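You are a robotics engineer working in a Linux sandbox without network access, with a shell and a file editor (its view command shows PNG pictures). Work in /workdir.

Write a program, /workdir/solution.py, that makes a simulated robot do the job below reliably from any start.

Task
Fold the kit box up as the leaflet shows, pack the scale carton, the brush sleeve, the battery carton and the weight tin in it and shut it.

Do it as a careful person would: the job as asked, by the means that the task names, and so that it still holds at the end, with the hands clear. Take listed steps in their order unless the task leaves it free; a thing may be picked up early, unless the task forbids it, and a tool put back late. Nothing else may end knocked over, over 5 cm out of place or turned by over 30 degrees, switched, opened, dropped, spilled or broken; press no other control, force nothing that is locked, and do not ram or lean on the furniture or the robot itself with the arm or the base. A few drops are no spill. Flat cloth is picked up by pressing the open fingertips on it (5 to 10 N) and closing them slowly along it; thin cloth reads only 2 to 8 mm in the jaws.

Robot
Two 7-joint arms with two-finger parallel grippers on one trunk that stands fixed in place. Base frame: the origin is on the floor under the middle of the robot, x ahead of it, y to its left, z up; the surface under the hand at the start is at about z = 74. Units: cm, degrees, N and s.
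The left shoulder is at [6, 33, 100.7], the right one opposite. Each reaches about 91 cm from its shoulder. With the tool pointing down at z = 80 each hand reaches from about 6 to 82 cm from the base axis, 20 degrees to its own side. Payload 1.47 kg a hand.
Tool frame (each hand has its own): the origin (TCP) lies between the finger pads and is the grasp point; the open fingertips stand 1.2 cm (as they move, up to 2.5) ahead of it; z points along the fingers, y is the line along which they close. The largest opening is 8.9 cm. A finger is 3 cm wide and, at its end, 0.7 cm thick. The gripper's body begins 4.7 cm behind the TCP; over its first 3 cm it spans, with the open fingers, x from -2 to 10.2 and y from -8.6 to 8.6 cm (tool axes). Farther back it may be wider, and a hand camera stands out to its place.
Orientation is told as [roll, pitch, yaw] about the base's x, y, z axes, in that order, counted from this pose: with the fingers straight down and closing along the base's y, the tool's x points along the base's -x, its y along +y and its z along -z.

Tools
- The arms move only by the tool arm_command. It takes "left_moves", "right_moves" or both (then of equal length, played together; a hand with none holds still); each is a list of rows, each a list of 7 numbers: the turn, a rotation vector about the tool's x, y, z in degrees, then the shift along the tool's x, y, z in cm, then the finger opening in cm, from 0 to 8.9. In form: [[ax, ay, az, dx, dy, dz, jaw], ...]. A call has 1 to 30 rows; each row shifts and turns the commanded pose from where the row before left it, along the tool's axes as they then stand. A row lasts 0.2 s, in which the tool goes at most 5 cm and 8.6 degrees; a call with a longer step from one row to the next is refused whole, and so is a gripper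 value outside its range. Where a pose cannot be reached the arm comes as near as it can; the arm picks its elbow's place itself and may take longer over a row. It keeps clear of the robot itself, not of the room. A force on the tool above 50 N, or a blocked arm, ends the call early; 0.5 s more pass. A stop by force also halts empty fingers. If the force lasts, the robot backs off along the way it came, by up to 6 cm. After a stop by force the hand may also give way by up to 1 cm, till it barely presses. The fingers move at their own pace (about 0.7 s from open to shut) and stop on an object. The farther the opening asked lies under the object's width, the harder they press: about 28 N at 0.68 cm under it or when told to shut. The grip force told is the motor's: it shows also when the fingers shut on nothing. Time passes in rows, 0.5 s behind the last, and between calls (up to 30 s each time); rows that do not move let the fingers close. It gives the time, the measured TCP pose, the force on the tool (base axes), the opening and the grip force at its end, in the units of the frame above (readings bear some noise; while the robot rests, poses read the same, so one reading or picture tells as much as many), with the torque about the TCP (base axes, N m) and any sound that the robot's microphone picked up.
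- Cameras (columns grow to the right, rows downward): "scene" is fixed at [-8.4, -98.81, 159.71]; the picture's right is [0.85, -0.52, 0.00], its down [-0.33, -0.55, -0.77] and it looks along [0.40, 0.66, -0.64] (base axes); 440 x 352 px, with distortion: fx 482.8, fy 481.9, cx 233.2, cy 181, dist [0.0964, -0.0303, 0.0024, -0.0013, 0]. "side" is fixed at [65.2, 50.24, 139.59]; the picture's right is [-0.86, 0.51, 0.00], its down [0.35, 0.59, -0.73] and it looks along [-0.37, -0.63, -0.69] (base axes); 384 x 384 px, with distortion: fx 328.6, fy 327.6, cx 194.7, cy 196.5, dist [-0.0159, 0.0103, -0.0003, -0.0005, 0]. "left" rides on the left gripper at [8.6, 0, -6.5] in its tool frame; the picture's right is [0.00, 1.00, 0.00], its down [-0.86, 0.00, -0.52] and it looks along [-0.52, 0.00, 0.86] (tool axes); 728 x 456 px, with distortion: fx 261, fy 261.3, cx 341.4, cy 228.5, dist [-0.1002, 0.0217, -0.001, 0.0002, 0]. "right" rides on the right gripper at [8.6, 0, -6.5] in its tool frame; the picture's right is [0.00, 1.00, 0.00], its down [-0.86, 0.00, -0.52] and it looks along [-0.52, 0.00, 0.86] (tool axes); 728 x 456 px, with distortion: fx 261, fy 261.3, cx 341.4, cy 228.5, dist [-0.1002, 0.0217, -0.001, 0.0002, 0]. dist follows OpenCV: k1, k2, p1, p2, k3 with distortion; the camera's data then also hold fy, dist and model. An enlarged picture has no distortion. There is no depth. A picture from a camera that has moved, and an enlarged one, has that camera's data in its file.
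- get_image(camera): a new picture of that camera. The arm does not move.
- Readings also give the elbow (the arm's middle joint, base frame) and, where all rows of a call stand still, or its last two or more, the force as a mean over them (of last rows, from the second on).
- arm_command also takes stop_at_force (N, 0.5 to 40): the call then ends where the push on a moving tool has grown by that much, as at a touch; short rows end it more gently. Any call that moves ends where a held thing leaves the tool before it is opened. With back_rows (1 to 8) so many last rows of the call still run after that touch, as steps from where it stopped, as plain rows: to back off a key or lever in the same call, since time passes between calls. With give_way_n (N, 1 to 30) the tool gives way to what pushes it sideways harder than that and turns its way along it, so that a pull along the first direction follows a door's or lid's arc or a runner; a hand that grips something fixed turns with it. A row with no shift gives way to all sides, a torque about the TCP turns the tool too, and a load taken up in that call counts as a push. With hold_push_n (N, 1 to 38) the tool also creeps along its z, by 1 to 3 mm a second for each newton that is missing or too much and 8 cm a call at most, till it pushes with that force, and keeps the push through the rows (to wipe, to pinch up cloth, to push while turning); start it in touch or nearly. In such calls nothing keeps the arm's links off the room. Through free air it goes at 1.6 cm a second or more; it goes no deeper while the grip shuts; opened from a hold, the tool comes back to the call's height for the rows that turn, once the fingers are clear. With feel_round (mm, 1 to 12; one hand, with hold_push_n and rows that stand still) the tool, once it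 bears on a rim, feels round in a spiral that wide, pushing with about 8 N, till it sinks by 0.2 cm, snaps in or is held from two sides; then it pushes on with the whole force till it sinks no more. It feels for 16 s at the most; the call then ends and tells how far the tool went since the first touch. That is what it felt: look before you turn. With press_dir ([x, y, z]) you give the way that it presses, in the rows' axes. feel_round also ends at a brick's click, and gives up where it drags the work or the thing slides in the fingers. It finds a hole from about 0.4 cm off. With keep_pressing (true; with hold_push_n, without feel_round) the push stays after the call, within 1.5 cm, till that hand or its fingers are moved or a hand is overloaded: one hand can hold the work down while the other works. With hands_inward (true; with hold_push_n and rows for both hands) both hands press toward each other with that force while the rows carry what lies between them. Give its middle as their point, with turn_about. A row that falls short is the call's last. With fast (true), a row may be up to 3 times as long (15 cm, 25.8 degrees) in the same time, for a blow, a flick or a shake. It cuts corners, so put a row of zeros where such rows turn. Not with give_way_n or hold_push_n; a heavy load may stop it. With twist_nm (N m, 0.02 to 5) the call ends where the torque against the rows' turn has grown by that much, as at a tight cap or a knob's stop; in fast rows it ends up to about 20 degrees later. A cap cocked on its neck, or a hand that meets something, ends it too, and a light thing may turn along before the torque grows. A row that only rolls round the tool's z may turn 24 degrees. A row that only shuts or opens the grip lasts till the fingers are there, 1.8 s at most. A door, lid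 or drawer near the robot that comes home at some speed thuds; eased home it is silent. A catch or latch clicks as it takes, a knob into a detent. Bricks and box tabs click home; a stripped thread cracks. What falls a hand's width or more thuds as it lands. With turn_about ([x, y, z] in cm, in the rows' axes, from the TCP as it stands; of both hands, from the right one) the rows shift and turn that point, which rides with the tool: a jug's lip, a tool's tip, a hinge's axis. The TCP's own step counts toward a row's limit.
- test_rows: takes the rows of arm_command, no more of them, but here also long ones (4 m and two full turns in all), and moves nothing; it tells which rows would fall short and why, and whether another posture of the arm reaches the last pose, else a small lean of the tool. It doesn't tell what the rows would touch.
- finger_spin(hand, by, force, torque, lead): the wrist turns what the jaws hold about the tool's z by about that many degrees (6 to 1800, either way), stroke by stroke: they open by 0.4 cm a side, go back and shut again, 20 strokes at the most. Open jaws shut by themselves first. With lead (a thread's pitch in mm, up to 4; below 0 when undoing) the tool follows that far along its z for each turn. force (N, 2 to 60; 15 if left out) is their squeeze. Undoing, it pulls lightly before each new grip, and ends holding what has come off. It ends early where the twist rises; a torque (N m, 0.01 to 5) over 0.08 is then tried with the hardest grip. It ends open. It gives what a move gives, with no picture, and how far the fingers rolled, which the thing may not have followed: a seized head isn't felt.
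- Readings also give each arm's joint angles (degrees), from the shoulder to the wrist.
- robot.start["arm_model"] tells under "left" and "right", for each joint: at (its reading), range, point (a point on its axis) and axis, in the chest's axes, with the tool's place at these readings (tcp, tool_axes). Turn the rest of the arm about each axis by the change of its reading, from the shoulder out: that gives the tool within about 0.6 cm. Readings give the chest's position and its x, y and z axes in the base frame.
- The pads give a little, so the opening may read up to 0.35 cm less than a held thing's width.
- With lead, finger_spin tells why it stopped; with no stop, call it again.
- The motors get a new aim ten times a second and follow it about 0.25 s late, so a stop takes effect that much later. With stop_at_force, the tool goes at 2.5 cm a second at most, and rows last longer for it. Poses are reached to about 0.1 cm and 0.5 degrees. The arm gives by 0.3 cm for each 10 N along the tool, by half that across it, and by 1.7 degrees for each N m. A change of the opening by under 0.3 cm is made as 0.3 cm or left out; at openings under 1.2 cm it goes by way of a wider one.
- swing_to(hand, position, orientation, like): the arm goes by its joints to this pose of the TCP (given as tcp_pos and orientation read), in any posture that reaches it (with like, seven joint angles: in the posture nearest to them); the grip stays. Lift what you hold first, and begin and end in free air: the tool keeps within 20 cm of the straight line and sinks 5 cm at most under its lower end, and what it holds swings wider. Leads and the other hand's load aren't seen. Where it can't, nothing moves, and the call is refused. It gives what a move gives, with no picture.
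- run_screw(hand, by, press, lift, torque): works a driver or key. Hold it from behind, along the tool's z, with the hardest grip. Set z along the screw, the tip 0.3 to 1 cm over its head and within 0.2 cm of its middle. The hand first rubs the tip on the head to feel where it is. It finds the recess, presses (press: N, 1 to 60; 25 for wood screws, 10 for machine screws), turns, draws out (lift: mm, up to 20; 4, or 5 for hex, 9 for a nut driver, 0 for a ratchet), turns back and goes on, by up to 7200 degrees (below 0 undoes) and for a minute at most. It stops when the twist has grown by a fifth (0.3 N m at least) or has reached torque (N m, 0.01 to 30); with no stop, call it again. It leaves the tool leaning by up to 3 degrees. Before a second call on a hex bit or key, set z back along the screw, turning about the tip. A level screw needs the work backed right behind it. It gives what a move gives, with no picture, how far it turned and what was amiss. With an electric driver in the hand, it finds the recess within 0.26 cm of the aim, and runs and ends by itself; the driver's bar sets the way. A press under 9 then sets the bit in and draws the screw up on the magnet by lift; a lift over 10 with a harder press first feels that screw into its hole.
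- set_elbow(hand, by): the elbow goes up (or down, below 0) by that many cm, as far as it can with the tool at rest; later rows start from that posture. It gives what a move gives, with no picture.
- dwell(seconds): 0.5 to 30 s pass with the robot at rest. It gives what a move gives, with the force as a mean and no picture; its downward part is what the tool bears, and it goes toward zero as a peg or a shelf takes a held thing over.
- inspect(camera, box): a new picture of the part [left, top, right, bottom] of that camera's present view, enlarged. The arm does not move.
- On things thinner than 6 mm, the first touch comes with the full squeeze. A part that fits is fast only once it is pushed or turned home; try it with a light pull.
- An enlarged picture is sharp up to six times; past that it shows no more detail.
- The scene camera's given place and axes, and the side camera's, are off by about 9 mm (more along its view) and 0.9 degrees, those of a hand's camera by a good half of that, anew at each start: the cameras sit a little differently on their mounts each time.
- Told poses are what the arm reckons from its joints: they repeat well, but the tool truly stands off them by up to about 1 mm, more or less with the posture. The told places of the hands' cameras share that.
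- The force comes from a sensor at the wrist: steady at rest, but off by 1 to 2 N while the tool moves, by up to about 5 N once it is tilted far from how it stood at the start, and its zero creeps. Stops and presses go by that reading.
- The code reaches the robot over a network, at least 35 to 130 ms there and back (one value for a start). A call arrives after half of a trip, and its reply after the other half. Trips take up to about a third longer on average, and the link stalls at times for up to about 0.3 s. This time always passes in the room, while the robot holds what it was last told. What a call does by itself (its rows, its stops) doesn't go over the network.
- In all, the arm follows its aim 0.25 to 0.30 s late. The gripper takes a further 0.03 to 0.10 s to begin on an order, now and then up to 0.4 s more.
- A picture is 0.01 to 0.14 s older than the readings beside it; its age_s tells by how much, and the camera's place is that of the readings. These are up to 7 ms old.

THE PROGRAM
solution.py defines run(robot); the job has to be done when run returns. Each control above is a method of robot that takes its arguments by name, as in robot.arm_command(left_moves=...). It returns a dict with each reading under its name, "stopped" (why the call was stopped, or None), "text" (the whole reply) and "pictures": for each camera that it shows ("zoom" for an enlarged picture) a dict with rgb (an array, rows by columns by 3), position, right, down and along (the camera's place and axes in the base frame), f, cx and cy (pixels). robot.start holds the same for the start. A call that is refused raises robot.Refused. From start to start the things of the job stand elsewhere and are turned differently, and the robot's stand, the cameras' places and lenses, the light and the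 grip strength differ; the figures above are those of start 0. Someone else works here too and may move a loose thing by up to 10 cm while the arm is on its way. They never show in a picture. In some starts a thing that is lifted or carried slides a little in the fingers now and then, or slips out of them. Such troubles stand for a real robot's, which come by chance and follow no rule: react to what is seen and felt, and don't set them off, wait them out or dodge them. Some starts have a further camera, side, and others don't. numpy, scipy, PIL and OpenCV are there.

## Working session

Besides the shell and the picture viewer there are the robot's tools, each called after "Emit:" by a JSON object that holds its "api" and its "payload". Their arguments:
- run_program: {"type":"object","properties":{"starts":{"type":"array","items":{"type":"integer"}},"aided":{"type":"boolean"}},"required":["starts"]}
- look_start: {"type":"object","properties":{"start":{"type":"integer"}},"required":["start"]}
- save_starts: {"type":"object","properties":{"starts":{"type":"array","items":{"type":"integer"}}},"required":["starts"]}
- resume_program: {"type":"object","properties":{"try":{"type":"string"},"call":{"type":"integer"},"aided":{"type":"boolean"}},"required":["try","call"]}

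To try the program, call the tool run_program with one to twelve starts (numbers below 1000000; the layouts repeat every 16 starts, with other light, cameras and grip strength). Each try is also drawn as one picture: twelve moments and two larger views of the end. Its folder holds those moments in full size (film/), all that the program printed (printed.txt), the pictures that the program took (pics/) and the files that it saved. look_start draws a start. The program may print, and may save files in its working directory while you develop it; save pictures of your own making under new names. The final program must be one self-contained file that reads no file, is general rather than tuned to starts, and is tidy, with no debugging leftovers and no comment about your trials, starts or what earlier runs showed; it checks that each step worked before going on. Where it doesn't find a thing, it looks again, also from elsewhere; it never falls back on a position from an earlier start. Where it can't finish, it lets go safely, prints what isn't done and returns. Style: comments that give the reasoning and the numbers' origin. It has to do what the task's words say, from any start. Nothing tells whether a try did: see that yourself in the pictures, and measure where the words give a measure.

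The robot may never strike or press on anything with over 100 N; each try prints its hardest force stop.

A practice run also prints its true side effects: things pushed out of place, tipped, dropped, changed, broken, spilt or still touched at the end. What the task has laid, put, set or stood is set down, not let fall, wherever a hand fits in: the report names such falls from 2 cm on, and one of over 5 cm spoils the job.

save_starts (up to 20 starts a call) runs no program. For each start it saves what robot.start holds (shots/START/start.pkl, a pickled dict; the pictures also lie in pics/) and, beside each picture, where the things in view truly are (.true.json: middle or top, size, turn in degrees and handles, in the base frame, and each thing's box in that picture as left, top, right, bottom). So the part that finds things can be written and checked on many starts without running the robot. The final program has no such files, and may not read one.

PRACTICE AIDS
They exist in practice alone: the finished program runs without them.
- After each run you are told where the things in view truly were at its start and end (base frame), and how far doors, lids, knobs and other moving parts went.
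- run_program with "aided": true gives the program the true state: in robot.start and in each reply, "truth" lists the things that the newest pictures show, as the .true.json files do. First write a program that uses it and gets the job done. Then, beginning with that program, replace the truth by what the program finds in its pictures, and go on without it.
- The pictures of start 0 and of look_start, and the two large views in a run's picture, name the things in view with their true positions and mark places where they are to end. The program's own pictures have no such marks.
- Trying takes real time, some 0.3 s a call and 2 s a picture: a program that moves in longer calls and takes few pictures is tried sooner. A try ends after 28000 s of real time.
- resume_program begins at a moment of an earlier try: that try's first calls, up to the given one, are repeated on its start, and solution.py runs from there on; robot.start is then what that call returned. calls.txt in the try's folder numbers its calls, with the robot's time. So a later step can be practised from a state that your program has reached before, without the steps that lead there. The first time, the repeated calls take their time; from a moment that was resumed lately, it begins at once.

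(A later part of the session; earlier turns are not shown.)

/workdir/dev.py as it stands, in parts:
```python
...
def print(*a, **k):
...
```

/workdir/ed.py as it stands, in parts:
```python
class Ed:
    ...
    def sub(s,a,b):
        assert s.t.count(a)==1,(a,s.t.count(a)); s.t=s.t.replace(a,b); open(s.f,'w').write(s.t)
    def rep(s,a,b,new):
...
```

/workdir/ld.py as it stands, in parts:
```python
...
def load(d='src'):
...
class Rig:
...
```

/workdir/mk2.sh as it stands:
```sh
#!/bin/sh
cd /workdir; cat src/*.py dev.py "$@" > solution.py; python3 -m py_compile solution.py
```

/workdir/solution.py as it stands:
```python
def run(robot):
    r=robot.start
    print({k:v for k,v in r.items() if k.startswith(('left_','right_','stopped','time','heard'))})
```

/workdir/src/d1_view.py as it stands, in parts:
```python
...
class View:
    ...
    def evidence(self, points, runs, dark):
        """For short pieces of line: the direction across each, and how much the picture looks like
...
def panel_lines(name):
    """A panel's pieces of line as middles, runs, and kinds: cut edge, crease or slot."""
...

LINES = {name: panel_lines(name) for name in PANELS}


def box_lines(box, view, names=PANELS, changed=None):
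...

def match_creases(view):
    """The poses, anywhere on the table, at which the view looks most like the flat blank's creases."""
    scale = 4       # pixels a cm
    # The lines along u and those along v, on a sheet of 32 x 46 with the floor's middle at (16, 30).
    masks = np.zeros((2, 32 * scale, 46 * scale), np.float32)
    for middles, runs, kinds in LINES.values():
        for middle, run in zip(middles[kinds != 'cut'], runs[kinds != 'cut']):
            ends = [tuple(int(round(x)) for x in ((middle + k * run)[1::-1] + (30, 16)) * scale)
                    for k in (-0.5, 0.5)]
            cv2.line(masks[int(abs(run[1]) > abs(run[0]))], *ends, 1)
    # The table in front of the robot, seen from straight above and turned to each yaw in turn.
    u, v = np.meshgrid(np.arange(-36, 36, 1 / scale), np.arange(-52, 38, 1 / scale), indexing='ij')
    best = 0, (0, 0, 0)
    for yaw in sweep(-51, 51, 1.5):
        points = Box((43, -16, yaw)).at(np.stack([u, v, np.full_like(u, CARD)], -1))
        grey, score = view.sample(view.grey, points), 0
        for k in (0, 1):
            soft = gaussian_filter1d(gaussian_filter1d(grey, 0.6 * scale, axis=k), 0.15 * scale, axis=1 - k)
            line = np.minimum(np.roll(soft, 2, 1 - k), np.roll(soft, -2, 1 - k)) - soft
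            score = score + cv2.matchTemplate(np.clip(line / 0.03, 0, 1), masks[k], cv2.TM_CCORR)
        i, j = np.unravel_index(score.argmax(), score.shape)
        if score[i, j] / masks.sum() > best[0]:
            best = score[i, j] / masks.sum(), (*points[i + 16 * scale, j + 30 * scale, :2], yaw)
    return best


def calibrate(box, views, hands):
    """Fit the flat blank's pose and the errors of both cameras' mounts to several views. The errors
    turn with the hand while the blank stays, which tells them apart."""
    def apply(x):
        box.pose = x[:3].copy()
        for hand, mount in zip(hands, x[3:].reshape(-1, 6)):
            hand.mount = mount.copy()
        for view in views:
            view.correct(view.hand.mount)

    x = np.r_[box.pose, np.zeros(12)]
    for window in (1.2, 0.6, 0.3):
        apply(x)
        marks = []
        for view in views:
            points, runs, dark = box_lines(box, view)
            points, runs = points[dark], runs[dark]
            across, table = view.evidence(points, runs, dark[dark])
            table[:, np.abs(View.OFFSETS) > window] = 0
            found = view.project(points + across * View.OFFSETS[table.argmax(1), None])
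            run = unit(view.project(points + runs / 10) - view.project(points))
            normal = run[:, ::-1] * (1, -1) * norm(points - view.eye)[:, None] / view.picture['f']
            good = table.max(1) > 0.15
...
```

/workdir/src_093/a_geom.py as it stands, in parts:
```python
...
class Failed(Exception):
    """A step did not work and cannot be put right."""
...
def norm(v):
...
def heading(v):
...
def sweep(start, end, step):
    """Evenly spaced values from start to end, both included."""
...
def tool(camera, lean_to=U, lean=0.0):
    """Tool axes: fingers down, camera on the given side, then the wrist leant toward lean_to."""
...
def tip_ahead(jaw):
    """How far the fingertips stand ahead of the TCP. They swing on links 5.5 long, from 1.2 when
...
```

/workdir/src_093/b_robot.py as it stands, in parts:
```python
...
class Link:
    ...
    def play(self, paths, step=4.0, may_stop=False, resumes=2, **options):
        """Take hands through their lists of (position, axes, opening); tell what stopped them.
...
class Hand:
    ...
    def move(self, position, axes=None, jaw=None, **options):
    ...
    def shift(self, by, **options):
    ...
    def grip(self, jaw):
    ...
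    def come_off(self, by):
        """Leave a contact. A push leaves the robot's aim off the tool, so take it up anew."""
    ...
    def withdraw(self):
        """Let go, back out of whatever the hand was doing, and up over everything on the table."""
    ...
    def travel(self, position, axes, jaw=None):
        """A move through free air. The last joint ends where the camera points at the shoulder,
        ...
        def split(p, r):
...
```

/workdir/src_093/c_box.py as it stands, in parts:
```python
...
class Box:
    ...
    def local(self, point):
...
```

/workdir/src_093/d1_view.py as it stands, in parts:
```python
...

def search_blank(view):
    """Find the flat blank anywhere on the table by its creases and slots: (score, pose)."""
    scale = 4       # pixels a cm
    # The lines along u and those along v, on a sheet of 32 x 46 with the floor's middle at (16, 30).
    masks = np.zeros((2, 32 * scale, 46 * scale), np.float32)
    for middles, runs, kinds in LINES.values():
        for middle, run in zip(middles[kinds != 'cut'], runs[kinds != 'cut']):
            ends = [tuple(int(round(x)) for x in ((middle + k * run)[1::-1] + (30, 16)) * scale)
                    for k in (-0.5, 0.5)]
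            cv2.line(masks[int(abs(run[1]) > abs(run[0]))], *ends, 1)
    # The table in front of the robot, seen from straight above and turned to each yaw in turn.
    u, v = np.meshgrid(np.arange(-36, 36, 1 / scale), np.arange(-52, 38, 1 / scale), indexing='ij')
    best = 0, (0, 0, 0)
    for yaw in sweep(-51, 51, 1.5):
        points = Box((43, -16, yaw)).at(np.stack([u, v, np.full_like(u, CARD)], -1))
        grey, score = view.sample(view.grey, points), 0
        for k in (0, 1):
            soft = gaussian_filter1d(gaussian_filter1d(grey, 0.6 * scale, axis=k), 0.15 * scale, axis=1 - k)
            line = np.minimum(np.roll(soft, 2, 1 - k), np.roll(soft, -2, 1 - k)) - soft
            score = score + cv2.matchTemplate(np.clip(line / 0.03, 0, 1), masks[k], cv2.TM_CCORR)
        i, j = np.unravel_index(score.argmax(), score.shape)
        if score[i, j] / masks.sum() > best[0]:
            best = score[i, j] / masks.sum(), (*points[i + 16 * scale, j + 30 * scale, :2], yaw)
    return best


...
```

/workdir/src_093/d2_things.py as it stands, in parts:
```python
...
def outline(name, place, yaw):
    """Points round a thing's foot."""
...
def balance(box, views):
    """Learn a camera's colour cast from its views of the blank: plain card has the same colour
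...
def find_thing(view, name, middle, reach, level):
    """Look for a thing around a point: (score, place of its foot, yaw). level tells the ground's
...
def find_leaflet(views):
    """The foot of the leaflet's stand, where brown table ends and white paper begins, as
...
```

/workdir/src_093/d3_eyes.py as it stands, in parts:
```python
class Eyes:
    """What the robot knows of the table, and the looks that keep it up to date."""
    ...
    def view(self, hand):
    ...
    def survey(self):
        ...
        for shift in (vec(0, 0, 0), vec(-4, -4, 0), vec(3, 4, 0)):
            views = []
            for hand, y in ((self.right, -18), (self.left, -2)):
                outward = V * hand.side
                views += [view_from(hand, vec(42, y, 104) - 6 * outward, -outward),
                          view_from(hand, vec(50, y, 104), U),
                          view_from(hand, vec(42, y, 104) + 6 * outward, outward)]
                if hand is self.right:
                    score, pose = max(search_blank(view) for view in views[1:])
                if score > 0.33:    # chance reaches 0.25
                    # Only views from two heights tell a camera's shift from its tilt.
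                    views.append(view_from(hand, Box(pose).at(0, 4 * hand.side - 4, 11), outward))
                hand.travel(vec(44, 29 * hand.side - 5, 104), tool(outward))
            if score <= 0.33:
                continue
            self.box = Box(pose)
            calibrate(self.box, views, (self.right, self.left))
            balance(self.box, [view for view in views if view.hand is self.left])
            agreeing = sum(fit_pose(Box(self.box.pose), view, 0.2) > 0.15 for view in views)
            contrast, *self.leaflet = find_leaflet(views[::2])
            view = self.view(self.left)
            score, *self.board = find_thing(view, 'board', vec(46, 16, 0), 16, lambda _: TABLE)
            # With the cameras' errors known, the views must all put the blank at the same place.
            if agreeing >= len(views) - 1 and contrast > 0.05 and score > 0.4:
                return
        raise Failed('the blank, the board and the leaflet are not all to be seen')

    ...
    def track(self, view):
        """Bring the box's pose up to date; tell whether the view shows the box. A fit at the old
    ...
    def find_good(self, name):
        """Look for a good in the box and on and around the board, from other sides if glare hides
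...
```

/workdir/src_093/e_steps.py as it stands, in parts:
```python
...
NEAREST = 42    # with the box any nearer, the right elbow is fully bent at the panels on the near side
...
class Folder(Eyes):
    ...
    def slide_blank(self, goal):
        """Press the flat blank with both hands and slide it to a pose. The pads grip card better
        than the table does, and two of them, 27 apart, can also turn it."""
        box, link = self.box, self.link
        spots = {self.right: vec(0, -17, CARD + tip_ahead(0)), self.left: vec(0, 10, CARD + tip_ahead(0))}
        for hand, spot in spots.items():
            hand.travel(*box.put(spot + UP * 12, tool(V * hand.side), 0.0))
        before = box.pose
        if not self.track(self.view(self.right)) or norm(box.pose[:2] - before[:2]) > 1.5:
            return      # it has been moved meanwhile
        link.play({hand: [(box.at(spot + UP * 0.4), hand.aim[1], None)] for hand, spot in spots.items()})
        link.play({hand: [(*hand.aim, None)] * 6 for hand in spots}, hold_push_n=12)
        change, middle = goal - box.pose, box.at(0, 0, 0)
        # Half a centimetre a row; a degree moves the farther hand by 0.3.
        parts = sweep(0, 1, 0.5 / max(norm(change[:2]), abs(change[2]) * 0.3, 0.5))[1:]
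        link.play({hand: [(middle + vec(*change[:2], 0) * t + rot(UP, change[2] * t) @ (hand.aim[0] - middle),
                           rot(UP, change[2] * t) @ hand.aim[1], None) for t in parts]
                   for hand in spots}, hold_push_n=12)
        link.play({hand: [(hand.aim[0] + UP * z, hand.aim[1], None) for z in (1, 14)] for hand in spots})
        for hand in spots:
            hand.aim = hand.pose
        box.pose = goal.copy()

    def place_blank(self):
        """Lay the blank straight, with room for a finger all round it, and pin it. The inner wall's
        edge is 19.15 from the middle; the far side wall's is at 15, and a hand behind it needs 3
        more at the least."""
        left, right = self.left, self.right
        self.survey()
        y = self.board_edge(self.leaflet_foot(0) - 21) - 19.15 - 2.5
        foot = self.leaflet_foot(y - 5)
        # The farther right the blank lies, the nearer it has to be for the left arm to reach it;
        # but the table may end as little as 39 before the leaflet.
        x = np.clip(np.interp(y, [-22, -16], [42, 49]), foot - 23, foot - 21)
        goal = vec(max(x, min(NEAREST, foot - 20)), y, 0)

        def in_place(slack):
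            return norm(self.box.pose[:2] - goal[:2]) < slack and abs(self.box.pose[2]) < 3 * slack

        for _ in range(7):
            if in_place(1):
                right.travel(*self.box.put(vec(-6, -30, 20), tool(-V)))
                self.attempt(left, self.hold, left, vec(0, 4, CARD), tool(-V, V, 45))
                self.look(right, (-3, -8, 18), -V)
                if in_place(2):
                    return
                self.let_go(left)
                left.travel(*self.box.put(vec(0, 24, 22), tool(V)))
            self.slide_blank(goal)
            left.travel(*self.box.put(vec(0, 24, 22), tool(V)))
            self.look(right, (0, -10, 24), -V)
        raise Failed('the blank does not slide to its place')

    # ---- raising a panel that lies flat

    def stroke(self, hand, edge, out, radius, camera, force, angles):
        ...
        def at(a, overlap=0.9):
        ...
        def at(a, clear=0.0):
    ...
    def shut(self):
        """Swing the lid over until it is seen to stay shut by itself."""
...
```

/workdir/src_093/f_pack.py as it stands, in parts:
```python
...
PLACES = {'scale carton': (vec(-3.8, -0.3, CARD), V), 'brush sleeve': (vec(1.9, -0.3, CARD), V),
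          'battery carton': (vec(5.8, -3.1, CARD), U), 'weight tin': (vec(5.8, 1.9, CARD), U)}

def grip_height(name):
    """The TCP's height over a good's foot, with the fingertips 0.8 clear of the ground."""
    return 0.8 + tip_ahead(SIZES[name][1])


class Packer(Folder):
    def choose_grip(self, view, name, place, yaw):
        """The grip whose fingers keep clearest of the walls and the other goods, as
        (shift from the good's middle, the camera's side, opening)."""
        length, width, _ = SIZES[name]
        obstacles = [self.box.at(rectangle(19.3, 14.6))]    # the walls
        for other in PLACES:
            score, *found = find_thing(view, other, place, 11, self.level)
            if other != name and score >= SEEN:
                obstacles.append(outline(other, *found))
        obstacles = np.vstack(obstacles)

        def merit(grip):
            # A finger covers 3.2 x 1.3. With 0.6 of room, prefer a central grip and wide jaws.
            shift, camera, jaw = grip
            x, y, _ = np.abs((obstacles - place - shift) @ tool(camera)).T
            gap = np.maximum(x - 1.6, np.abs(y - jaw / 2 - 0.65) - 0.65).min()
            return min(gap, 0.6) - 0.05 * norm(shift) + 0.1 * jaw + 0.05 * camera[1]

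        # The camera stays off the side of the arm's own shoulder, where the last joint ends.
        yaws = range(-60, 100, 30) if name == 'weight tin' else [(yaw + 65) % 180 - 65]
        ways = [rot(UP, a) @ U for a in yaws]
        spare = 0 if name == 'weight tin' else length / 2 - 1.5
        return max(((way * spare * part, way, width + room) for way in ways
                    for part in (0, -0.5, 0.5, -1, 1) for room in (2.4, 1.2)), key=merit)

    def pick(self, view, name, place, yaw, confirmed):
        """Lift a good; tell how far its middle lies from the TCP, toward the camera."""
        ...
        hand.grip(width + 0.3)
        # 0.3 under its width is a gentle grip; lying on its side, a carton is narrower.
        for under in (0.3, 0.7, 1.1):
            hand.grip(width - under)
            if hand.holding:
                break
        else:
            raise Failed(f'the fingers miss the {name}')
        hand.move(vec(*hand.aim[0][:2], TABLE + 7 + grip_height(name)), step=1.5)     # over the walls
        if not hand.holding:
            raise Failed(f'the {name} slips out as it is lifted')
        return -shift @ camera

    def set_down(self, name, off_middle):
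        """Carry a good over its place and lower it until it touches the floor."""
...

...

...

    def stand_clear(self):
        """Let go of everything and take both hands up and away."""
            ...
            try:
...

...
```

```bash
cd /workdir; sed -i "s/open(s.f,'w').write(s.t)$/open(s.f,'w').write(s.t); return s/" ed.py; cat ed.py; echo; cp src_093/d1_view.py src/; python e1.py; grep -n "def search_blank" -A10 src/d1_view.py; time python t33.py '07[4-9]*' '08*' '09[0-4]*'
```

```text
class Ed:
    def __init__(s,f): s.f='/workdir/src/'+f; s.t=open(s.f).read()
    def sub(s,a,b):
        assert s.t.count(a)==1,(a,s.t.count(a)); s.t=s.t.replace(a,b); open(s.f,'w').write(s.t); return s
    def rep(s,a,b,new):
        i=s.t.index(a); j=s.t.index(b,i) if b else len(s.t); s.t=s.t[:i]+new+s.t[j:]; open(s.f,'w').write(s.t); return s

161:def search_blank(views):
162-    """Find the flat blank: (score, pose). Its creases repeat from panel to panel and may be faint,
163-    so each match is judged by all of the blank's lines, in all views."""
164-    fits = []
165-    for pose in (pose for view in views for pose in match_creases(view)):
166-        boxes = [Box(pose) for _ in views]
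167-        score = np.mean([fit_pose(box, view, 1.5) for box, view in zip(boxes, views)])
168-        fits.append((score, tuple(np.median([box.pose for box in boxes], axis=0))))
169-    return max(fits)
170-
171-
074_start205 0.22 wrong 0.09 good 13 d [ 0.  -0.1 -0.4] agree 0.21
074_start206 0.13 wrong 0.08 good 15 d [ 0.3  0.  -0.6] agree 0.26
074_start207 0.19 wrong 0.10 good 10 d [ 0.6 -0.5 -0.4] agree 0.28
074_start208 0.12 wrong 0.11 good 8 d [-0.8 -0.7 -0.4] agree 0.24
078_start209 0.27 wrong 0.10 good 11 d [ 0.2 -0.2  0.1] agree 0.26
078_start210 0.25 wrong 0.11 good 9 d [-0.4 -0.6 -0. ] agree 0.25
078_start213 0.21 wrong 0.10 good 10 d [ 0.  -0.1 -0.2] agree 0.25
078_start214 0.21 wrong 0.11 good 15 d [ 0.4 -0.2  0.1] agree 0.29
078_start219 0.24 wrong 0.10 good 7 d [-0.4  0.1 -0.5] agree 0.10
078_start222 0.12 wrong 0.08 good 17 d [-0.3  0.7 -0. ] agree 0.25
079_start211 0.27 wrong 0.10 good 12 d [ 0.2  0.2 -0.1] agree 0.22
079_start212 0.17 wrong 0.09 good 12 d [ 0.2 -0.1 -0.9] agree 0.24
079_start213 0.21 wrong 0.10 good 10 d [ 0.  -0.1 -0.2] agree 0.25
079_start214 0.21 wrong 0.11 good 15 d [ 0.4 -0.2 -0.3] agree 0.29
079_start230 0.23 wrong 0.11 good 12 d [-0.1  0.1  0.2] agree 0.27
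082_start215 0.29 wrong 0.12 good 11 d [ 0.4 -0.4 -0.5] agree 0.28
082_start218 0.18 wrong 0.10 good 11 d [0.1 0.1 0.1] agree 0.21
082_start223 0.12 wrong 0.09 good 12 d [-0.1 -0.5  0.4] agree 0.23
082_start224 0.16 wrong 0.09 good 13 d [ 0.2 -0.1 -0.6] agree 0.25
082_start228 0.23 wrong 0.09 good 12 d [-0.1  0.1  0.2] agree 0.26
083_start216 0.22 wrong 0.11 good 10 d [-0.   0.   0.9] agree 0.27
083_start217 0.16 wrong 0.09 good 9 d [-0.1 -0.1 -0. ] agree 0.25
083_start220 0.18 wrong 0.09 good 15 d [ 0.2 -0.2 -0.6] agree 0.27
083_start221 0.15 wrong 0.09 good 15 d [-0.1  0.   0.2] agree 0.27
083_start227 0.24 wrong 0.10 good 15 d [ 0.5 -0.4  0.1] agree 0.29
083_start231 0.15 wrong 0.08 good 13 d [ 0.1 -0.2  0.9] agree 0.23
085_start229 0.11 wrong 0.08 good 12 d [0.1 0.5 0.2] agree 0.25
085_start232 0.22 wrong 0.10 good 11 d [ 0.6 -0.5  0.3] agree 0.22
085_start238 0.19 wrong 0.10 good 11 d [ 0.3  0.3 -0.4] agree 0.24
085_start240 0.21 wrong 0.09 good 13 d [ 0.2  0.1 -0.4] agree 0.26
085_start246 0.18 wrong 0.09 good 12 d [-0.1 -0.   0.5] agree 0.27
086_start305 0.20 wrong 0.09 good 12 d [-0.1  0.  -0. ] agree 0.23
086_start306 0.24 wrong 0.10 good 10 d [-0.1  0.3  0.1] agree 0.20
086_start307 0.28 wrong 0.11 good 12 d [-0.1 -0.2  0.1] agree 0.28
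086_start308 0.12 wrong 0.08 good 13 d [-0.   0.1  0.2] agree 0.26
086_start311 0.12 wrong 0.08 good 13 d [-0.2  0.4  0. ] agree 0.22
086_start313 0.26 wrong 0.11 good 12 d [-0.2 -0.3 -0.1] agree 0.24
087_start305 0.20 wrong 0.09 good 12 d [-0.2  0.  -0. ] agree 0.23
087_start306 0.24 wrong 0.11 good 10 d [-0.1  0.3  0.1] agree 0.21
088_start314 0.11 wrong 0.08 good 15 d [0.3 0.5 0. ] agree 0.26
088_start315 0.22 wrong 0.09 good 11 d [ 0.4 -0.4  0. ] agree 0.23
088_start316 0.24 wrong 0.09 good 12 d [ 0.   0.1 -0.1] agree 0.24
088_start317 0.15 wrong 0.09 good 12 d [ 0.1 -0.3  0.2] agree 0.24
088_start319 0.11 wrong 0.09 good 8 d [-0.2 -0.3  0.1] agree 0.25
088_start320 0.11 wrong 0.08 good 12 d [0.1 0.2 0.1] agree 0.23
089_start325 0.20 wrong 0.10 good 11 d [0.2 0.2 0.4] agree 0.26
089_start326 0.27 wrong 0.12 good 12 d [ 0.   0.1 -0.3] agree 0.23
089_start328 0.24 wrong 0.09 good 11 d [-0.1 -0.1  0.7] agree 0.24
089_start334 0.26 wrong 0.11 good 13 d [0.  0.  0.3] agree 0.21
089_start339 0.22 wrong 0.10 good 12 d [ 0.  -0.1 -0. ] agree 0.26
089_start345 0.13 wrong 0.08 good 15 d [ 0.1 -0.  -0.1] agree 0.26
093_start344 0.24 wrong 0.11 good 11 d [-0.5  0.4  0.5] agree 0.26
093_start350 0.28 wrong 0.11 good 12 d [ 0.   0.2 -0.8] agree 0.22
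093_start360 0.15 wrong 0.08 good 13 d [ 0.2 -0.1  0.5] agree 0.22
093_start366 0.23 wrong 0.09 good 14 d [ 0.1  0.1 -0.1] agree 0.23
094_start341 0.11 wrong 0.09 good 9 d [-0.1 -0.8  0.3] agree 0.25
094_start353 0.17 wrong 0.08 good 10 d [ 0.3 -0.3 -0.3] agree 0.26
094_start354 0.24 wrong 0.09 good 12 d [ 0.1 -0.2 -0.6] agree 0.26
094_start355 0.23 wrong 0.09 good 11 d [-0.1  0.1  0.3] agree 0.25
094_start356 0.11 wrong 0.09 good 9 d [ 0.3 -0.1  0.5] agree 0.21
094_start358 0.11 wrong 0.08 good 12 d [ 0.  -0.2  0.1] agree 0.25
094_start359 0.26 wrong 0.11 good 12 d [0.1 0.2 0.4] agree 0.26
094_start363 0.28 wrong 0.11 good 12 d [-0.1 -0.1 -0.1] agree 0.29
real	4m41.356s
user	8m45.132s
sys	0m27.601s
```

```bash
cd /workdir
cp src_093/d1_view.py src/; cat > e1.py <<'E'
from ed import Ed
e=Ed('d1_view.py').sub('''def search_blank(view):
    """Find the flat blank anywhere on the table by its creases and slots: (score, pose)."""
''','''def match_creases(view):
    """Every (score, x, y, yaw) at which the table looks somewhat like the blank's creases and slots."""
''').sub('''    best = 0, (0, 0, 0)
    for yaw in sweep(-51, 51, 1.5):
''','''    matches = []
    for yaw in sweep(-51, 51, 1.5):
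''').sub('''        i, j = np.unravel_index(score.argmax(), score.shape)
        if score[i, j] / masks.sum() > best[0]:
            best = score[i, j] / masks.sum(), (*points[i + 16 * scale, j + 30 * scale, :2], yaw)
    return best
''','''        peaks = np.argwhere(score == cv2.dilate(score, np.ones((8 * scale + 1,) * 2)))
        matches += [(score[i, j], *points[i + 16 * scale, j + 30 * scale, :2], yaw) for i, j in peaks]
    return matches
''').sub('''def calibrate(box, views, hands):
    """Fit the flat blank's pose and the errors of both cameras' mounts to several views. The errors
    turn with the hand while the blank stays, which tells them apart."""
''','''def calibrate(box, views):
    """Fit the flat blank's pose and the errors of the cameras' mounts to several views. The errors
    turn with the hand while the blank stays, which tells them apart. Give each view's evidence."""
''').sub('''    x = np.r_[box.pose, np.zeros(12)]
''','''    hands = list(dict.fromkeys(view.hand for view in views))
    x = np.r_[box.pose, np.zeros(6 * len(hands))]
''').sub('''    apply(x)


def fit_pose''','''    apply(x)
    return np.array([fit_pose(Box(box.pose), view, 0.2) for view in views])


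def search_blank(views):
    """The flat blank's pose, or None. Its creases repeat from panel to panel, so the best match
    may be a panel off: fit the four best places, and take the one that the views bear out."""
    matches = np.array(sorted(match for view in views for match in match_creases(view)))[:, 1:]
    best = BORNE_OUT, None
    for _ in range(4):
        box = Box(matches[-1])
        matches = matches[norm(matches[:, :2] - box.pose[:2]) > 4]
        score = calibrate(box, views).mean()
        if score > best[0]:
            best = score, box.pose
    return best[1]


def fit_pose''').sub('''LINES = {name: panel_lines(name) for name in PANELS}
''','''LINES = {name: panel_lines(name) for name in PANELS}
BORNE_OUT = 0.15    # the flat blank's lines give 0.25 at its true place, and 0.1 a panel off
''')
Ed('d3_eyes.py').sub('''                    score, pose = max(search_blank(view) for view in views[1:])
                if score > 0.33:    # chance reaches 0.25
''','''                    pose = search_blank(views)
                if pose is not None:
''').sub('''            if score <= 0.33:
''','''            if pose is None:
''').sub('''            calibrate(self.box, views, (self.right, self.left))
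''','''            agreeing = (calibrate(self.box, views) > BORNE_OUT).sum()
''').sub('''            agreeing = sum(fit_pose(Box(self.box.pose), view, 0.2) > 0.15 for view in views)
''','')
E
python e1.py; cat > t33.py <<'E'
from ld import *
import time
from multiprocessing import Pool
n=load(); globals().update({k:v for k,v in n.items() if not k.startswith('__')})
S=[]
def cal(box,views):
    p=box.pose.copy(); r=calibrate(box,views); S.append((round(float(r.mean()),2),p[:2].round().tolist())); return r
n['calibrate']=cal
def work(d):
    fs=sorted(f for f in glob.glob(d+'/pics/*.png') if '/000' not in f)
    if len(fs)<9 or not all('right' in f for f in fs[:4]) or not all('left' in f for f in fs[4:9]): return None
    g=Rig(n); views=[g.view(f) for f in fs[:8]]; S.clear(); t=time.time()
    pose=search_blank(views[:3]); t=time.time()-t
    if pose is None: return f'{d} NONE {S}'
    box=Box(pose); ag=calibrate(box,views)
    return f'{d[5:]} {[s for s,_ in S]} d {norm((box.pose-pose)[:2]):.1f} agree {min(ag):.2f} {t:.0f}s'
if __name__=='__main__':
    ds={d.split('start')[1]:d for pat in sys.argv[1:] for d in sorted(glob.glob('runs/'+pat))}
    with Pool(2) as P:
        for r in P.imap(work,ds.values(),1):
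            if r: print(r,flush=True)
E
time python t33.py '07[4-9]*' '08*' '09[0-4]*'
```

```text
074_start205 [0.26, 0.08, 0.07, 0.08] d 0.0 agree 0.21 3s
074_start207 [0.29, 0.11, 0.09, 0.1] d 0.0 agree 0.28 3s
078_start209 [0.3, 0.09, 0.11, 0.1] d 0.1 agree 0.26 2s
078_start210 [0.29, 0.07, 0.1, 0.1] d 0.0 agree 0.25 3s
079_start213 [0.27, 0.1, 0.09, 0.08] d 0.1 agree 0.25 3s
079_start214 [0.32, 0.12, 0.11, 0.1] d 0.2 agree 0.29 3s
078_start219 [0.16, 0.06, 0.07, 0.08] d 0.2 agree 0.10 3s
078_start222 [0.28, 0.08, 0.09, 0.09] d 0.1 agree 0.25 3s
079_start211 [0.29, 0.1, 0.1, 0.09] d 0.1 agree 0.23 3s
079_start230 [0.28, 0.08, 0.08, 0.1] d 0.1 agree 0.27 3s
082_start215 [0.3, 0.12, 0.09, 0.09] d 0.1 agree 0.28 3s
082_start218 [0.28, 0.09, 0.09, 0.09] d 0.0 agree 0.21 3s
082_start223 [0.26, 0.09, 0.09, 0.08] d 0.0 agree 0.23 3s
082_start224 [0.27, 0.1, 0.1, 0.1] d 0.1 agree 0.25 3s
082_start228 [0.27, 0.09, 0.08, 0.07] d 0.2 agree 0.26 3s
083_start217 [0.27, 0.09, 0.1, 0.09] d 0.0 agree 0.25 3s
083_start220 [0.28, 0.08, 0.1, 0.09] d 0.2 agree 0.27 3s
083_start221 [0.28, 0.09, 0.08, 0.09] d 0.1 agree 0.27 3s
083_start227 [0.31, 0.12, 0.09, 0.11] d 0.3 agree 0.29 3s
083_start231 [0.24, 0.07, 0.09, 0.09] d 0.0 agree 0.23 3s
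085_start229 [0.26, 0.09, 0.07, 0.08] d 0.0 agree 0.25 3s
085_start232 [0.25, 0.09, 0.07, 0.09] d 0.1 agree 0.22 3s
085_start238 [0.29, 0.1, 0.08, 0.09] d 0.1 agree 0.24 3s
085_start240 [0.28, 0.1, 0.1, 0.11] d 0.1 agree 0.26 3s
085_start246 [0.29, 0.09, 0.09, 0.11] d 0.1 agree 0.27 3s
087_start305 [0.27, 0.09, 0.1, 0.06] d 0.1 agree 0.23 3s
087_start306 [0.28, 0.09, 0.1, 0.1] d 0.0 agree 0.21 3s
086_start307 [0.3, 0.1, 0.11, 0.09] d 0.0 agree 0.28 3s
086_start308 [0.28, 0.11, 0.08, 0.1] d 0.2 agree 0.26 3s
086_start311 [0.26, 0.09, 0.08, 0.08] d 0.0 agree 0.22 3s
086_start313 [0.28, 0.09, 0.1, 0.1] d 0.1 agree 0.24 3s
088_start314 [0.27, 0.07, 0.09, 0.09] d 0.0 agree 0.26 3s
088_start315 [0.24, 0.07, 0.09, 0.07] d 0.0 agree 0.23 3s
088_start316 [0.25, 0.08, 0.09, 0.08] d 0.4 agree 0.24 3s
088_start317 [0.26, 0.07, 0.09, 0.07] d 0.1 agree 0.24 3s
088_start319 [0.26, 0.09, 0.09, 0.08] d 0.0 agree 0.25 3s
088_start320 [0.24, 0.09, 0.09, 0.09] d 0.0 agree 0.23 3s
089_start325 [0.28, 0.1, 0.09, 0.09] d 0.0 agree 0.26 3s
089_start326 [0.29, 0.09, 0.09, 0.11] d 0.2 agree 0.23 4s
089_start339 [0.27, 0.07, 0.09, 0.09] d 0.1 agree 0.26 3s
089_start345 [0.28, 0.09, 0.09, 0.1] d 0.1 agree 0.26 4s
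093_start344 [0.27, 0.08, 0.09, 0.09] d 0.1 agree 0.26 3s
093_start350 [0.28, 0.09, 0.11, 0.1] d 0.1 agree 0.22 3s
093_start360 [0.23, 0.09, 0.09, 0.08] d 0.1 agree 0.22 3s
093_start366 [0.26, 0.08, 0.08, 0.09] d 0.1 agree 0.23 3s
094_start341 [0.11, 0.28, 0.09, 0.1] d 0.0 agree 0.25 3s
094_start353 [0.27, 0.09, 0.08, 0.09] d 0.2 agree 0.26 3s
094_start354 [0.3, 0.11, 0.1, 0.1] d 0.1 agree 0.26 3s
094_start355 [0.26, 0.09, 0.09, 0.09] d 0.1 agree 0.25 3s
094_start356 [0.23, 0.08, 0.07, 0.07] d 0.0 agree 0.21 3s
094_start358 [0.26, 0.08, 0.08, 0.07] d 0.0 agree 0.25 3s
094_start359 [0.28, 0.1, 0.08, 0.09] d 0.1 agree 0.27 3s
094_start363 [0.29, 0.1, 0.1, 0.1] d 0.0 agree 0.29 3s
real	1m54.591s
user	3m40.895s
sys	0m4.624s
```

```bash
cd /workdir; grep -n "survey\|box=" runs/078_start219/log.txt | head -8 | cut -c1-200; cat > e2.py <<'E'
from ed import Ed
Ed('e_steps.py').sub('''        spots = {self.right: vec(0, -17, CARD + tip_ahead(0)), self.left: vec(0, 10, CARD + tip_ahead(0))}
''','''        # Where the blank lies near, the right hand presses farther out, or its elbow is fully bent.
        out = np.clip(NEAREST - box.at(0, -17, 0)[0], 0, 6)
        spots = {hand: vec(u, v, CARD + tip_ahead(0)) for hand, u, v in ((right, out, -17), (left, 0, 10))}
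''').sub('''        box, link = self.box, self.link
        # Where''','''        left, right, box, link = self.left, self.right, self.box, self.link
        # Where''').sub('''self.track(self.view(self.right)) or norm(box.pose''','''self.track(self.view(right)) or norm(box.pose''').sub('''        link.play({hand: [(box.at(spot + UP * 0.4), hand.aim[1], None)] for hand, spot in spots.items()})
        link.play({hand: [(*hand.aim, None)] * 6 for hand in spots}, hold_push_n=12)
''','''        link.play({hand: [(box.at(spot + UP * z), hand.aim[1], None) for z in (1.5, 0.4)]
                   for hand, spot in spots.items()})
        link.play({hand: [(*hand.aim, None)] * 6 for hand in spots}, hold_push_n=12)
''').sub('''                   for hand in spots}, hold_push_n=12)
        link.play({hand: [(hand.aim[0] + UP * z, hand.aim[1], None) for z in (1, 14)] for hand in spots})
        for hand in spots:
            hand.aim = hand.pose
        box.pose = goal.copy()
''','''                   for hand in spots}, hold_push_n=12)
        link.play({hand: [(hand.aim[0] + UP * z, hand.aim[1], None) for z in (1, 14)] for hand in spots})
        for hand in spots:
            hand.aim = hand.pose
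        box.pose = goal.copy()
''').sub('''            self.slide_blank(goal)
''','''            try:
                self.slide_blank(goal)
            except Failed as error:
                print('Trying again:', error)
                for hand in (left, right):
                    hand.withdraw()
''')
E
python e2.py; grep -n "def slide_blank" -A62 src/e_steps.py
```

```text
1:1 t2 survey:742  R(40.0 -18.5 106.0) F(0 0 0) w8.88 J[-82 45 128 121 -34 90 -124]
2:2 t5 survey:742 swing_to
3:3 t6 survey:742  L(40.0 17.9 106.0) F(-0 -0 0) w8.88 J[39 -22 -13 122 -5 79 -152]
4:4 t10 survey:742 swing_to
17:17 t28 survey:755  R(44.0 -34.1 104.0) F(0 0 -0) w8.88 J[-4 -19 2 124 1 75 88]
18:18 t29 survey:755  R(44.0 -34.1 103.9) F(0 0 -0) w8.88 J[-4 -19 2 124 1 75 88]
31:31 t49 survey:755  L(44.1 23.9 103.9) F(-0 -0 -0) w8.88 J[19 -17 -5 122 -1 75 104]
32:32 t50 survey:755  L(44.0 24.0 104.0) F(-0 -0 0) w8.88 J[19 -17 -5 123 -1 75 104]
78:    def slide_blank(self, goal):
79-        """Press the flat blank with both hands and slide it to a pose. The pads grip card better
80-        than the table does, and two of them, 27 apart, can also turn it."""
81-        left, right, box, link = self.left, self.right, self.box, self.link
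82-        # Where the blank lies near, the right hand presses farther out, or its elbow is fully bent.
83-        out = np.clip(NEAREST - box.at(0, -17, 0)[0], 0, 6)
84-        spots = {hand: vec(u, v, CARD + tip_ahead(0)) for hand, u, v in ((right, out, -17), (left, 0, 10))}
85-        for hand, spot in spots.items():
86-            hand.travel(*box.put(spot + UP * 12, tool(V * hand.side), 0.0))
87-        before = box.pose
88-        if not self.track(self.view(right)) or norm(box.pose[:2] - before[:2]) > 1.5:
89-            return      # it has been moved meanwhile
90-        link.play({hand: [(box.at(spot + UP * z), hand.aim[1], None) for z in (1.5, 0.4)]
91-                   for hand, spot in spots.items()})
92-        link.play({hand: [(*hand.aim, None)] * 6 for hand in spots}, hold_push_n=12)
93-        change, middle = goal - box.pose, box.at(0, 0, 0)
94-        # Half a centimetre a row; a degree moves the farther hand by 0.3.
95-        parts = sweep(0, 1, 0.5 / max(norm(change[:2]), abs(change[2]) * 0.3, 0.5))[1:]
96-        link.play({hand: [(middle + vec(*change[:2], 0) * t + rot(UP, change[2] * t) @ (hand.aim[0] - middle),
97-                           rot(UP, change[2] * t) @ hand.aim[1], None) for t in parts]
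98-                   for hand in spots}, hold_push_n=12)
99-        link.play({hand: [(hand.aim[0] + UP * z, hand.aim[1], None) for z in (1, 14)] for hand in spots})
100-        for hand in spots:
101-            hand.aim = hand.pose
102-        box.pose = goal.copy()
103-
104-    def place_blank(self):
105-        """Lay the blank straight, with room for a finger all round it, and pin it. The inner wall's
106-        edge is 19.15 from the middle; the far side wall's is at 15, and a hand behind it needs 3
107-        more at the least."""
108-        left, right = self.left, self.right
109-        self.survey()
110-        y = self.board_edge(self.leaflet_foot(0) - 21) - 19.15 - 2.5
111-        foot = self.leaflet_foot(y - 5)
112-        # The farther right the blank lies, the nearer it has to be for the left arm to reach it;
113-        # but the table may end as little as 39 before the leaflet.
114-        x = np.clip(np.interp(y, [-22, -16], [42, 49]), foot - 23, foot - 21)
115-        goal = vec(max(x, min(NEAREST, foot - 20)), y, 0)
116-
117-        def in_place(slack):
118-            return norm(self.box.pose[:2] - goal[:2]) < slack and abs(self.box.pose[2]) < 3 * slack
119-
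120-        for _ in range(7):
121-            if in_place(1):
122-                right.travel(*self.box.put(vec(-6, -30, 20), tool(-V)))
123-                self.attempt(left, self.hold, left, vec(0, 4, CARD), tool(-V, V, 45))
124-                self.look(right, (-3, -8, 18), -V)
125-                if in_place(2):
126-                    return
127-                self.let_go(left)
128-                left.travel(*self.box.put(vec(0, 24, 22), tool(V)))
129-            try:
130-                self.slide_blank(goal)
131-            except Failed as error:
132-                print('Trying again:', error)
133-                for hand in (left, right):
134-                    hand.withdraw()
135-            left.travel(*self.box.put(vec(0, 24, 22), tool(V)))
136-            self.look(right, (0, -10, 24), -V)
137-        raise Failed('the blank does not slide to its place')
138-
139-    # ---- raising a panel that lies flat
140-
```

```bash
cd /workdir; grep -n "  survey\|  see" runs/078_start219/log.txt | head -4 | cut -c1-200; cat > e3.py <<'E'
from ed import Ed
Ed('e_steps.py').sub('''        link.play({hand: [(box.at(spot + UP * z), hand.aim[1], None) for z in (1.5, 0.4)]
                   for hand, spot in spots.items()})
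''','''        link.play({hand: [(box.at(spot + UP * 0.4), hand.aim[1], None)] for hand, spot in spots.items()})
''').sub('''                   for hand in spots}, hold_push_n=12)
        link.play({hand: [(hand.aim[0] + UP * z, hand.aim[1], None) for z in (1, 14)] for hand in spots})
        for hand in spots:
            hand.aim = hand.pose
        box.pose = goal.copy()
''','''                   for hand in spots}, may_stop=True, hold_push_n=12)
        # A stop only cuts the slide short: the hands tell how far the blank has come.
        yaw = heading(left.pose[0] - right.pose[0]) - heading(spots[left] - spots[right])
        box.pose = vec(*(left.pose[0] - rot(UP, yaw) @ spots[left])[:2], yaw)
        link.play({hand: [(hand.aim[0] + UP * z, hand.aim[1], None) for z in (1, 14)] for hand in spots})
        for hand in spots:
            hand.aim = hand.pose
''')
e=Ed('f_pack.py')
e.sub('''TABLE + 7 + grip_height(name)), step=1.5)     # over the walls
        if not hand.holding:
            raise Failed(f'the {name} slips out as it is lifted')
        return''','''TABLE + CARRY + grip_height(name)), step=1.5)
        return''')
e.sub('''

def grip_height''','''CARRY = 8   # a carried good's foot clears the walls by 2.3, and does not fall far if it slips


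def grip_height''')
e.rep('    def set_down(','    def stand_clear','''    def check_hold(self, view, name, off_middle, wary):
        """A good may slide in the fingers: tell anew how far its middle lies from the TCP."""
        tcp, axes = self.left.pose
        if not self.left.holding:
            raise Failed(f'the {name} slips out of the fingers')
        score, held, _ = find_thing(view, name, tcp, 4.5, lambda _: tcp[2] - grip_height(name))
        if score > 0.35:    # level, it scores 0.4 or more; aslant, 0.1
            return (held - tcp) @ axes[:, 0]
        if wary:    # its low end would catch the wall and push the box along
            raise Failed(f'the {name} hangs aslant in the fingers')
        return off_middle

    def lower(self, position):
        """Bring the held good down to the ground, which it is to meet with the TCP at this place."""
        hand = self.left
        if hand.move(position + UP * 1.2, stop_at_force=4):
            # One end touches early: a firmer push turns the good level in the fingers.
            hand.move(position - UP * 0.3, step=0.3, stop_at_force=8)
        else:
            hand.move(position - UP, step=0.2, stop_at_force=3)

    def release(self, name):
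        self.left.grip(SIZES[name][1] + 0.6)
        self.left.shift(UP * 8, step=2)

    def set_down(self, name, off_middle, wary):
        """Carry a good over its place and lower it until it touches the floor."""
        hand, box = self.left, self.box
        goal, way = PLACES[name]

        def over_goal(height):
            return box.put(goal - way * off_middle + UP * (grip_height(name) + height), tool(way))

        off_middle = self.check_hold(self.view(hand), name, off_middle, wary)
        for _ in range(4):
            hand.travel(*over_goal(CARRY - CARD))
            view, before = self.view(hand), box.pose
            self.track(view)
            moved = norm(box.pose[:2] - before[:2]) > 1.5
            off_middle = self.check_hold(view, name, off_middle, wary or moved)
            if moved:
                continue
            hand.move(*over_goal(CARRY - CARD))
            self.lower(over_goal(0)[0])
            if hand.pose[0][2] < over_goal(2.6)[0][2]:      # any higher, it is on a wall
                return self.release(name)
            hand.come_off(UP * 3)
        raise Failed(f'the {name} does not go into the box')

    def put_back(self, name, place, yaw):
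        """Set the held good down where it lay. On the way it clears the walls even if it dangles."""
        hand = self.left
        position = place + UP * grip_height(name)
        rise = min(norm((position - hand.aim[0])[:2]), SIZES[name][0])
        height = TABLE + CARRY + grip_height(name) + rise
        hand.move(vec(*hand.aim[0][:2], height), step=1.5)
        hand.travel(vec(*position[:2], height), tool(camera_along(yaw)))
        self.lower(position)
        self.release(name)

    def pack(self, name):
        """Fetch a good from wherever it lies, until it is seen at its place in the box."""
        set_down, place, lay = False, np.zeros(3), None
        for tries in range(9):
            before = place
            view, place, yaw = self.find_good(name)
            inside = (np.abs(self.box.local(outline(name, place, yaw))[:, :2]) < FLOOR - CARD / 2).all()
            placed = set_down and norm(self.box.local(place) - PLACES[name][0]) < 1.5
            # If it has fallen into the box and cannot be bettered, it is packed all the same.
            if inside and (placed or tries > 4):
                return
            if not lay or not inside:
                lay = place, yaw
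            try:
                off_middle = self.pick(view, name, place, yaw, norm(place - before) < 0.5)
                # A good that never looks level in the hand is in glare, and is carried all the same.
                self.set_down(name, off_middle, wary=tries < 3)
                set_down = True
            except Failed as error:
                print('Trying again:', error)
                set_down = False
                if self.left.holding:
                    self.put_back(name, *lay)
                self.left.withdraw()
        raise Failed(f'the {name} does not get into the box')

''')
e.sub('''        # The camera stays off the side of the arm's own shoulder, where the last joint ends.
        yaws = range(-60, 100, 30) if name == 'weight tin' else [(yaw + 65) % 180 - 65]
        ways = [rot(UP, a) @ U for a in yaws]
''','''        ways = map(camera_along, range(-60, 100, 30) if name == 'weight tin' else [yaw])
''')
e.sub('''

class Packer''','''

def camera_along(yaw):
    """Of the two ways along a good, the one that keeps the left camera off its own shoulder, where
    the last joint ends."""
    return rot(UP, (yaw + 65) % 180 - 65) @ U


class Packer''')
E
python e3.py; cat src/*.py > solution.py; python -m pyflakes solution.py; awk 'length>110' solution.py; sed -n 1,25p src/f_pack.py
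```

```text
65:  survey 39.5,-18.2,19.4 leaflet [np.float64(67.75), np.float64(0.12)] mounts 0.1,-0.1,1.1,-0.2,0.2,-0.3 0.9,0.5,0.3,-0.4,-0.2,0.5
71:  see 67 0.34 at 39.6,-18.2,19.2
81:  see 76 0.27 at 42.0,-17.5,9.6 JUMP
87:  see 81 0.32 at 42.0,-17.5,9.5
# Each good's place in the box and the way its length runs there. In this order there is room for
# the fingers beside each, and all stay clear of the lid's wings and flap.
PLACES = {'scale carton': (vec(-3.8, -0.3, CARD), V), 'brush sleeve': (vec(1.9, -0.3, CARD), V),
          'battery carton': (vec(5.8, -3.1, CARD), U), 'weight tin': (vec(5.8, 1.9, CARD), U)}
CARRY = 8   # a carried good's foot clears the walls by 2.3, and does not fall far if it slips


def grip_height(name):
    """The TCP's height over a good's foot, with the fingertips 0.8 clear of the ground."""
    return 0.8 + tip_ahead(SIZES[name][1])


def camera_along(yaw):
    """Of the two ways along a good, the one that keeps the left camera off its own shoulder, where
    the last joint ends."""
    return rot(UP, (yaw + 65) % 180 - 65) @ U


class Packer(Folder):
    def choose_grip(self, view, name, place, yaw):
        """The grip whose fingers keep clearest of the walls and the other goods, as
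        (shift from the good's middle, the camera's side, opening)."""
        length, width, _ = SIZES[name]
        obstacles = [self.box.at(rectangle(19.3, 14.6))]    # the walls
        for other in PLACES:
python3.13: No module named pyflakes
```

```bash
cd /workdir
cat > state.py <<'E'
from ld import *
n=load(); globals().update({k:v for k,v in n.items() if not k.startswith('__')})
fs=sorted(f for f in glob.glob(sys.argv[1]+'/pics/*.png') if '/000' not in f)
g=Rig(n); views=[g.view(f) for f in fs[:8]]
box=Box(search_blank(views[:3])); calibrate(box,views); balance(box,[v for v in views if v.hand is g.link.left])
r=lambda a:np.round(np.array(a,float),3).tolist()
_,*leaf=find_leaflet(views[::2]); _,bp,by=find_thing(g.view(fs[8]),'board',vec(46,16,0),16,lambda _:TABLE)
print(f'''    job = Packer(robot); left, right = job.left, job.right
    left.mount, right.mount = vec(*{r(g.link.left.mount)}), vec(*{r(g.link.right.mount)})
    left.cast += vec(*{r(g.link.left.cast)}); job.leaflet = {r(leaf)}; job.board = [vec(*{r(bp)}), {by:.1f}]''')
if len(sys.argv)>2:
    e=types.SimpleNamespace(box=Box(eval(sys.argv[3]))); e.box.angles.update({k:90 for k in CREASES}); e.box.angles.update({'back wall':32,'lid':2,'flap':71})
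    ok=Eyes.track(e,g.view(sys.argv[1]+'/pics/'+sys.argv[2],0))
    print(f"    job.box = box = Box({r(e.box.pose)}); box.angles.update({{k: 90 for k in CREASES}}); box.angles.update({{'back wall': 32, 'lid': 2, 'flap': 71}})  # {ok}")
    print('    place, yaw =', 'vec(*%s), %.1f'%(lambda s,p,y:(r(p),y))(*find_thing(g.view(sys.argv[1]+'/pics/522_left.png'),'scale carton',bp,17,lambda _:74.9)))
E
(echo; echo; echo 'def run(robot):'; python state.py runs/094_start359 517_left.png "(46,-8,0)"; cat <<'E'
    left.jaw = 5.3
    try:
        job.set_down('scale carton', 0, True)
    except Failed as e:
        print('caught', e); job.put_back('scale carton', place, yaw); left.withdraw()
    for name in PLACES: job.pack(name)
    job.shut(); job.stand_clear(); print('done')
E
) > exp/p4.py; cat exp/p4.py; ./mk2.sh exp/p4.py; tail -3 solution.py
```

```text
def run(robot):
    job = Packer(robot); left, right = job.left, job.right
    left.mount, right.mount = vec(*[0.17, -0.004, -0.342, -0.296, 0.314, -0.164]), vec(*[-0.14, -0.243, -0.264, 0.594, 0.03, -0.341])
    left.cast += vec(*[0.019, 0.0, 0.012]); job.leaflet = [67.5, 0.06]; job.board = [vec(*[44.551, 13.097, 74.0]), 0.8]
    job.box = box = Box([45.412, -7.138, 0.2]); box.angles.update({k: 90 for k in CREASES}); box.angles.update({'back wall': 32, 'lid': 2, 'flap': 71})  # True
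    place, yaw = vec(*[54.756, 13.24, 74.9]), 91.0
    left.jaw = 5.3
    try:
        job.set_down('scale carton', 0, True)
    except Failed as e:
        print('caught', e); job.put_back('scale carton', place, yaw); left.withdraw()
    for name in PLACES: job.pack(name)
    job.shut(); job.stand_clear(); print('done')
        print('caught', e); job.put_back('scale carton', place, yaw); left.withdraw()
    for name in PLACES: job.pack(name)
    job.shut(); job.stand_clear(); print('done')
```

Emit:
{"api": "resume_program", "payload": {"try": "094_start359", "call": 479}}

```text
start 359: the program crashed; ended at 1204 s after 95 calls; force stops 0; side effects: none; picture: runs/097_start359/film.png
truly, at the start (base frame, cm): kit box middle [46.5, -15.5, 74.1], turned -179.0 degrees; scale carton middle [54.6, 13.2, 75.9], turned -90.0 degrees; kit box inside top [46.5, -15.7, 74.3], turned -179.0 degrees; brush sleeve middle [46.6, 13.2, 75.7], turned -90.0 degrees; battery carton middle [40.6, 14.1, 75.7], turned -90.0 degrees; weight tin middle [34.1, 12.1, 75.8], turned -90.0 degrees; goods board middle [44.6, 13.2, 74.4], turned -90.0 degrees; kit box right side middle [34.2, -15.7, 74.1], turned to 0.0 degrees (shut 90.0, open 0.0); kit box back wall middle [46.7, -25.9, 74.1], turned to -0.0 degrees (shut 90.0, open 0.0); kit box right back ear middle [34.4, -26.0, 74.1], turned to 0.0 degrees (shut 90.0, open 0.0); kit box front wall middle [46.4, -5.2, 74.1], turned to -0.0 degrees (shut 90.0, open 0.0); kit box right front ear middle [34.1, -5.5, 74.1], turned to -0.0 degrees (shut 90.0, open 0.0); kit box wall top middle [46.3, -2.2, 74.1], turned to -0.0 degrees (shut 90.0, open 0.0); kit box left side middle [58.9, -15.4, 74.1],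 turned to 0.0 degrees (shut 90.0, open 0.0); kit box inner wall middle [46.3, 0.7, 74.1], turned to -0.0 degrees (shut 90.0, open 0.0); kit box left back ear middle [59.0, -25.6, 74.1], turned to 0.0 degrees (shut 90.0, open 0.0)
truly, at the end (base frame, cm): kit box middle [45.4, -7.2, 74.1], turned -180.0 degrees; scale carton middle [48.3, 4.0, 78.5], turned -90.0 degrees; kit box inside top [45.4, -7.3, 74.3], turned -180.0 degrees; brush sleeve middle [46.2, 16.2, 75.7], turned -86.0 degrees; battery carton middle [40.6, 14.1, 75.7], turned -90.0 degrees; weight tin middle [34.1, 12.1, 75.8], turned -90.0 degrees; kit box lid flap middle [45.6, -28.9, 88.9], turned to 71.1 degrees (shut 90.0, open 0.0); kit box wall top middle [45.3, 0.2, 79.4], turned to 91.0 degrees (shut 90.0, open 0.0); kit box front wall middle [45.3, 0.5, 76.8], turned to 89.5 degrees (shut 90.0, open 0.0); kit box inner wall middle [45.3, -0.2, 76.8], turned to 88.3 degrees (shut 90.0, open 0.0); kit box left front ear middle [52.1, 0.2, 76.8], turned to 89.6 degrees (shut 90.0, open 0.0); kit box right front ear middle [38.6, 0.1, 76.8], turned to 89.6 degrees (shut 90.0, open 0.0); goods board middle [44.6, 13.2, 74.4], turned -90.0 degrees; kit box right lid wing middle [36.4, -23.4, 83.9], turned to 92.1 degrees (shut 90.0, open 0.0); kit box lid middle [45.5, -24.4, 82.1], turned to 4.2 degrees (shut 90.0, open 0.0); kit box left side middle [55.1, -7.1, 76.8], turned to 89.4 degrees (shut 90.0, open 0.0)
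truly, parts that move: kit box right side turns from 90 (shut) to 0 (open) degrees: 0 at the start, 0 to 145 on the way, 89.5 at the end; kit box back wall turns from 90 (shut) to 0 (open) degrees: -0 at the start, -0.4 to 37.4 on the way, 37.4 at the end; kit box right back ear turns from 90 (shut) to 0 (open) degrees: 0 at the start, -24.4 to 145.5 on the way, 86.2 at the end; kit box front wall turns from 90 (shut) to 0 (open) degrees: -0 at the start, -0 to 90.6 on the way, 89.5 at the end; kit box right front ear turns from 90 (shut) to 0 (open) degrees: -0 at the start, -24.5 to 139.8 on the way, 89.6 at the end; kit box wall top turns from 90 (shut) to 0 (open) degrees: -0 at the start, -0 to 92.5 on the way, 91 at the end; kit box left side turns from 90 (shut) to 0 (open) degrees: 0 at the start, 0 to 140.3 on the way, 89.4 at the end; kit box inner wall turns from 90 (shut) to 0 (open) degrees: -0 at the start, -1.9 to 123.1 on the way, 88.3 at the end
caught the scale carton slips out of the fingers
Trying again: the scale carton has moved
Trying again: the scale carton has moved
Trying again: the scale carton has moved
Trying again: the scale carton has moved
Trying again: the scale carton has moved
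Trying again: the scale carton has moved
Trying again: the scale carton has moved
Trying again: the scale carton has moved
Trying again: the scale carton has moved
Traceback (most recent call last):
  File "solution.py", line 1716, in run
    for name in PLACES: job.pack(name)
                        ~~~~~~~~^^^^^^
  File "solution.py", line 1597, in pack
    raise Failed(f'the {name} does not get into the box')
<run_path>.Failed: the scale carton does not get into the box
```

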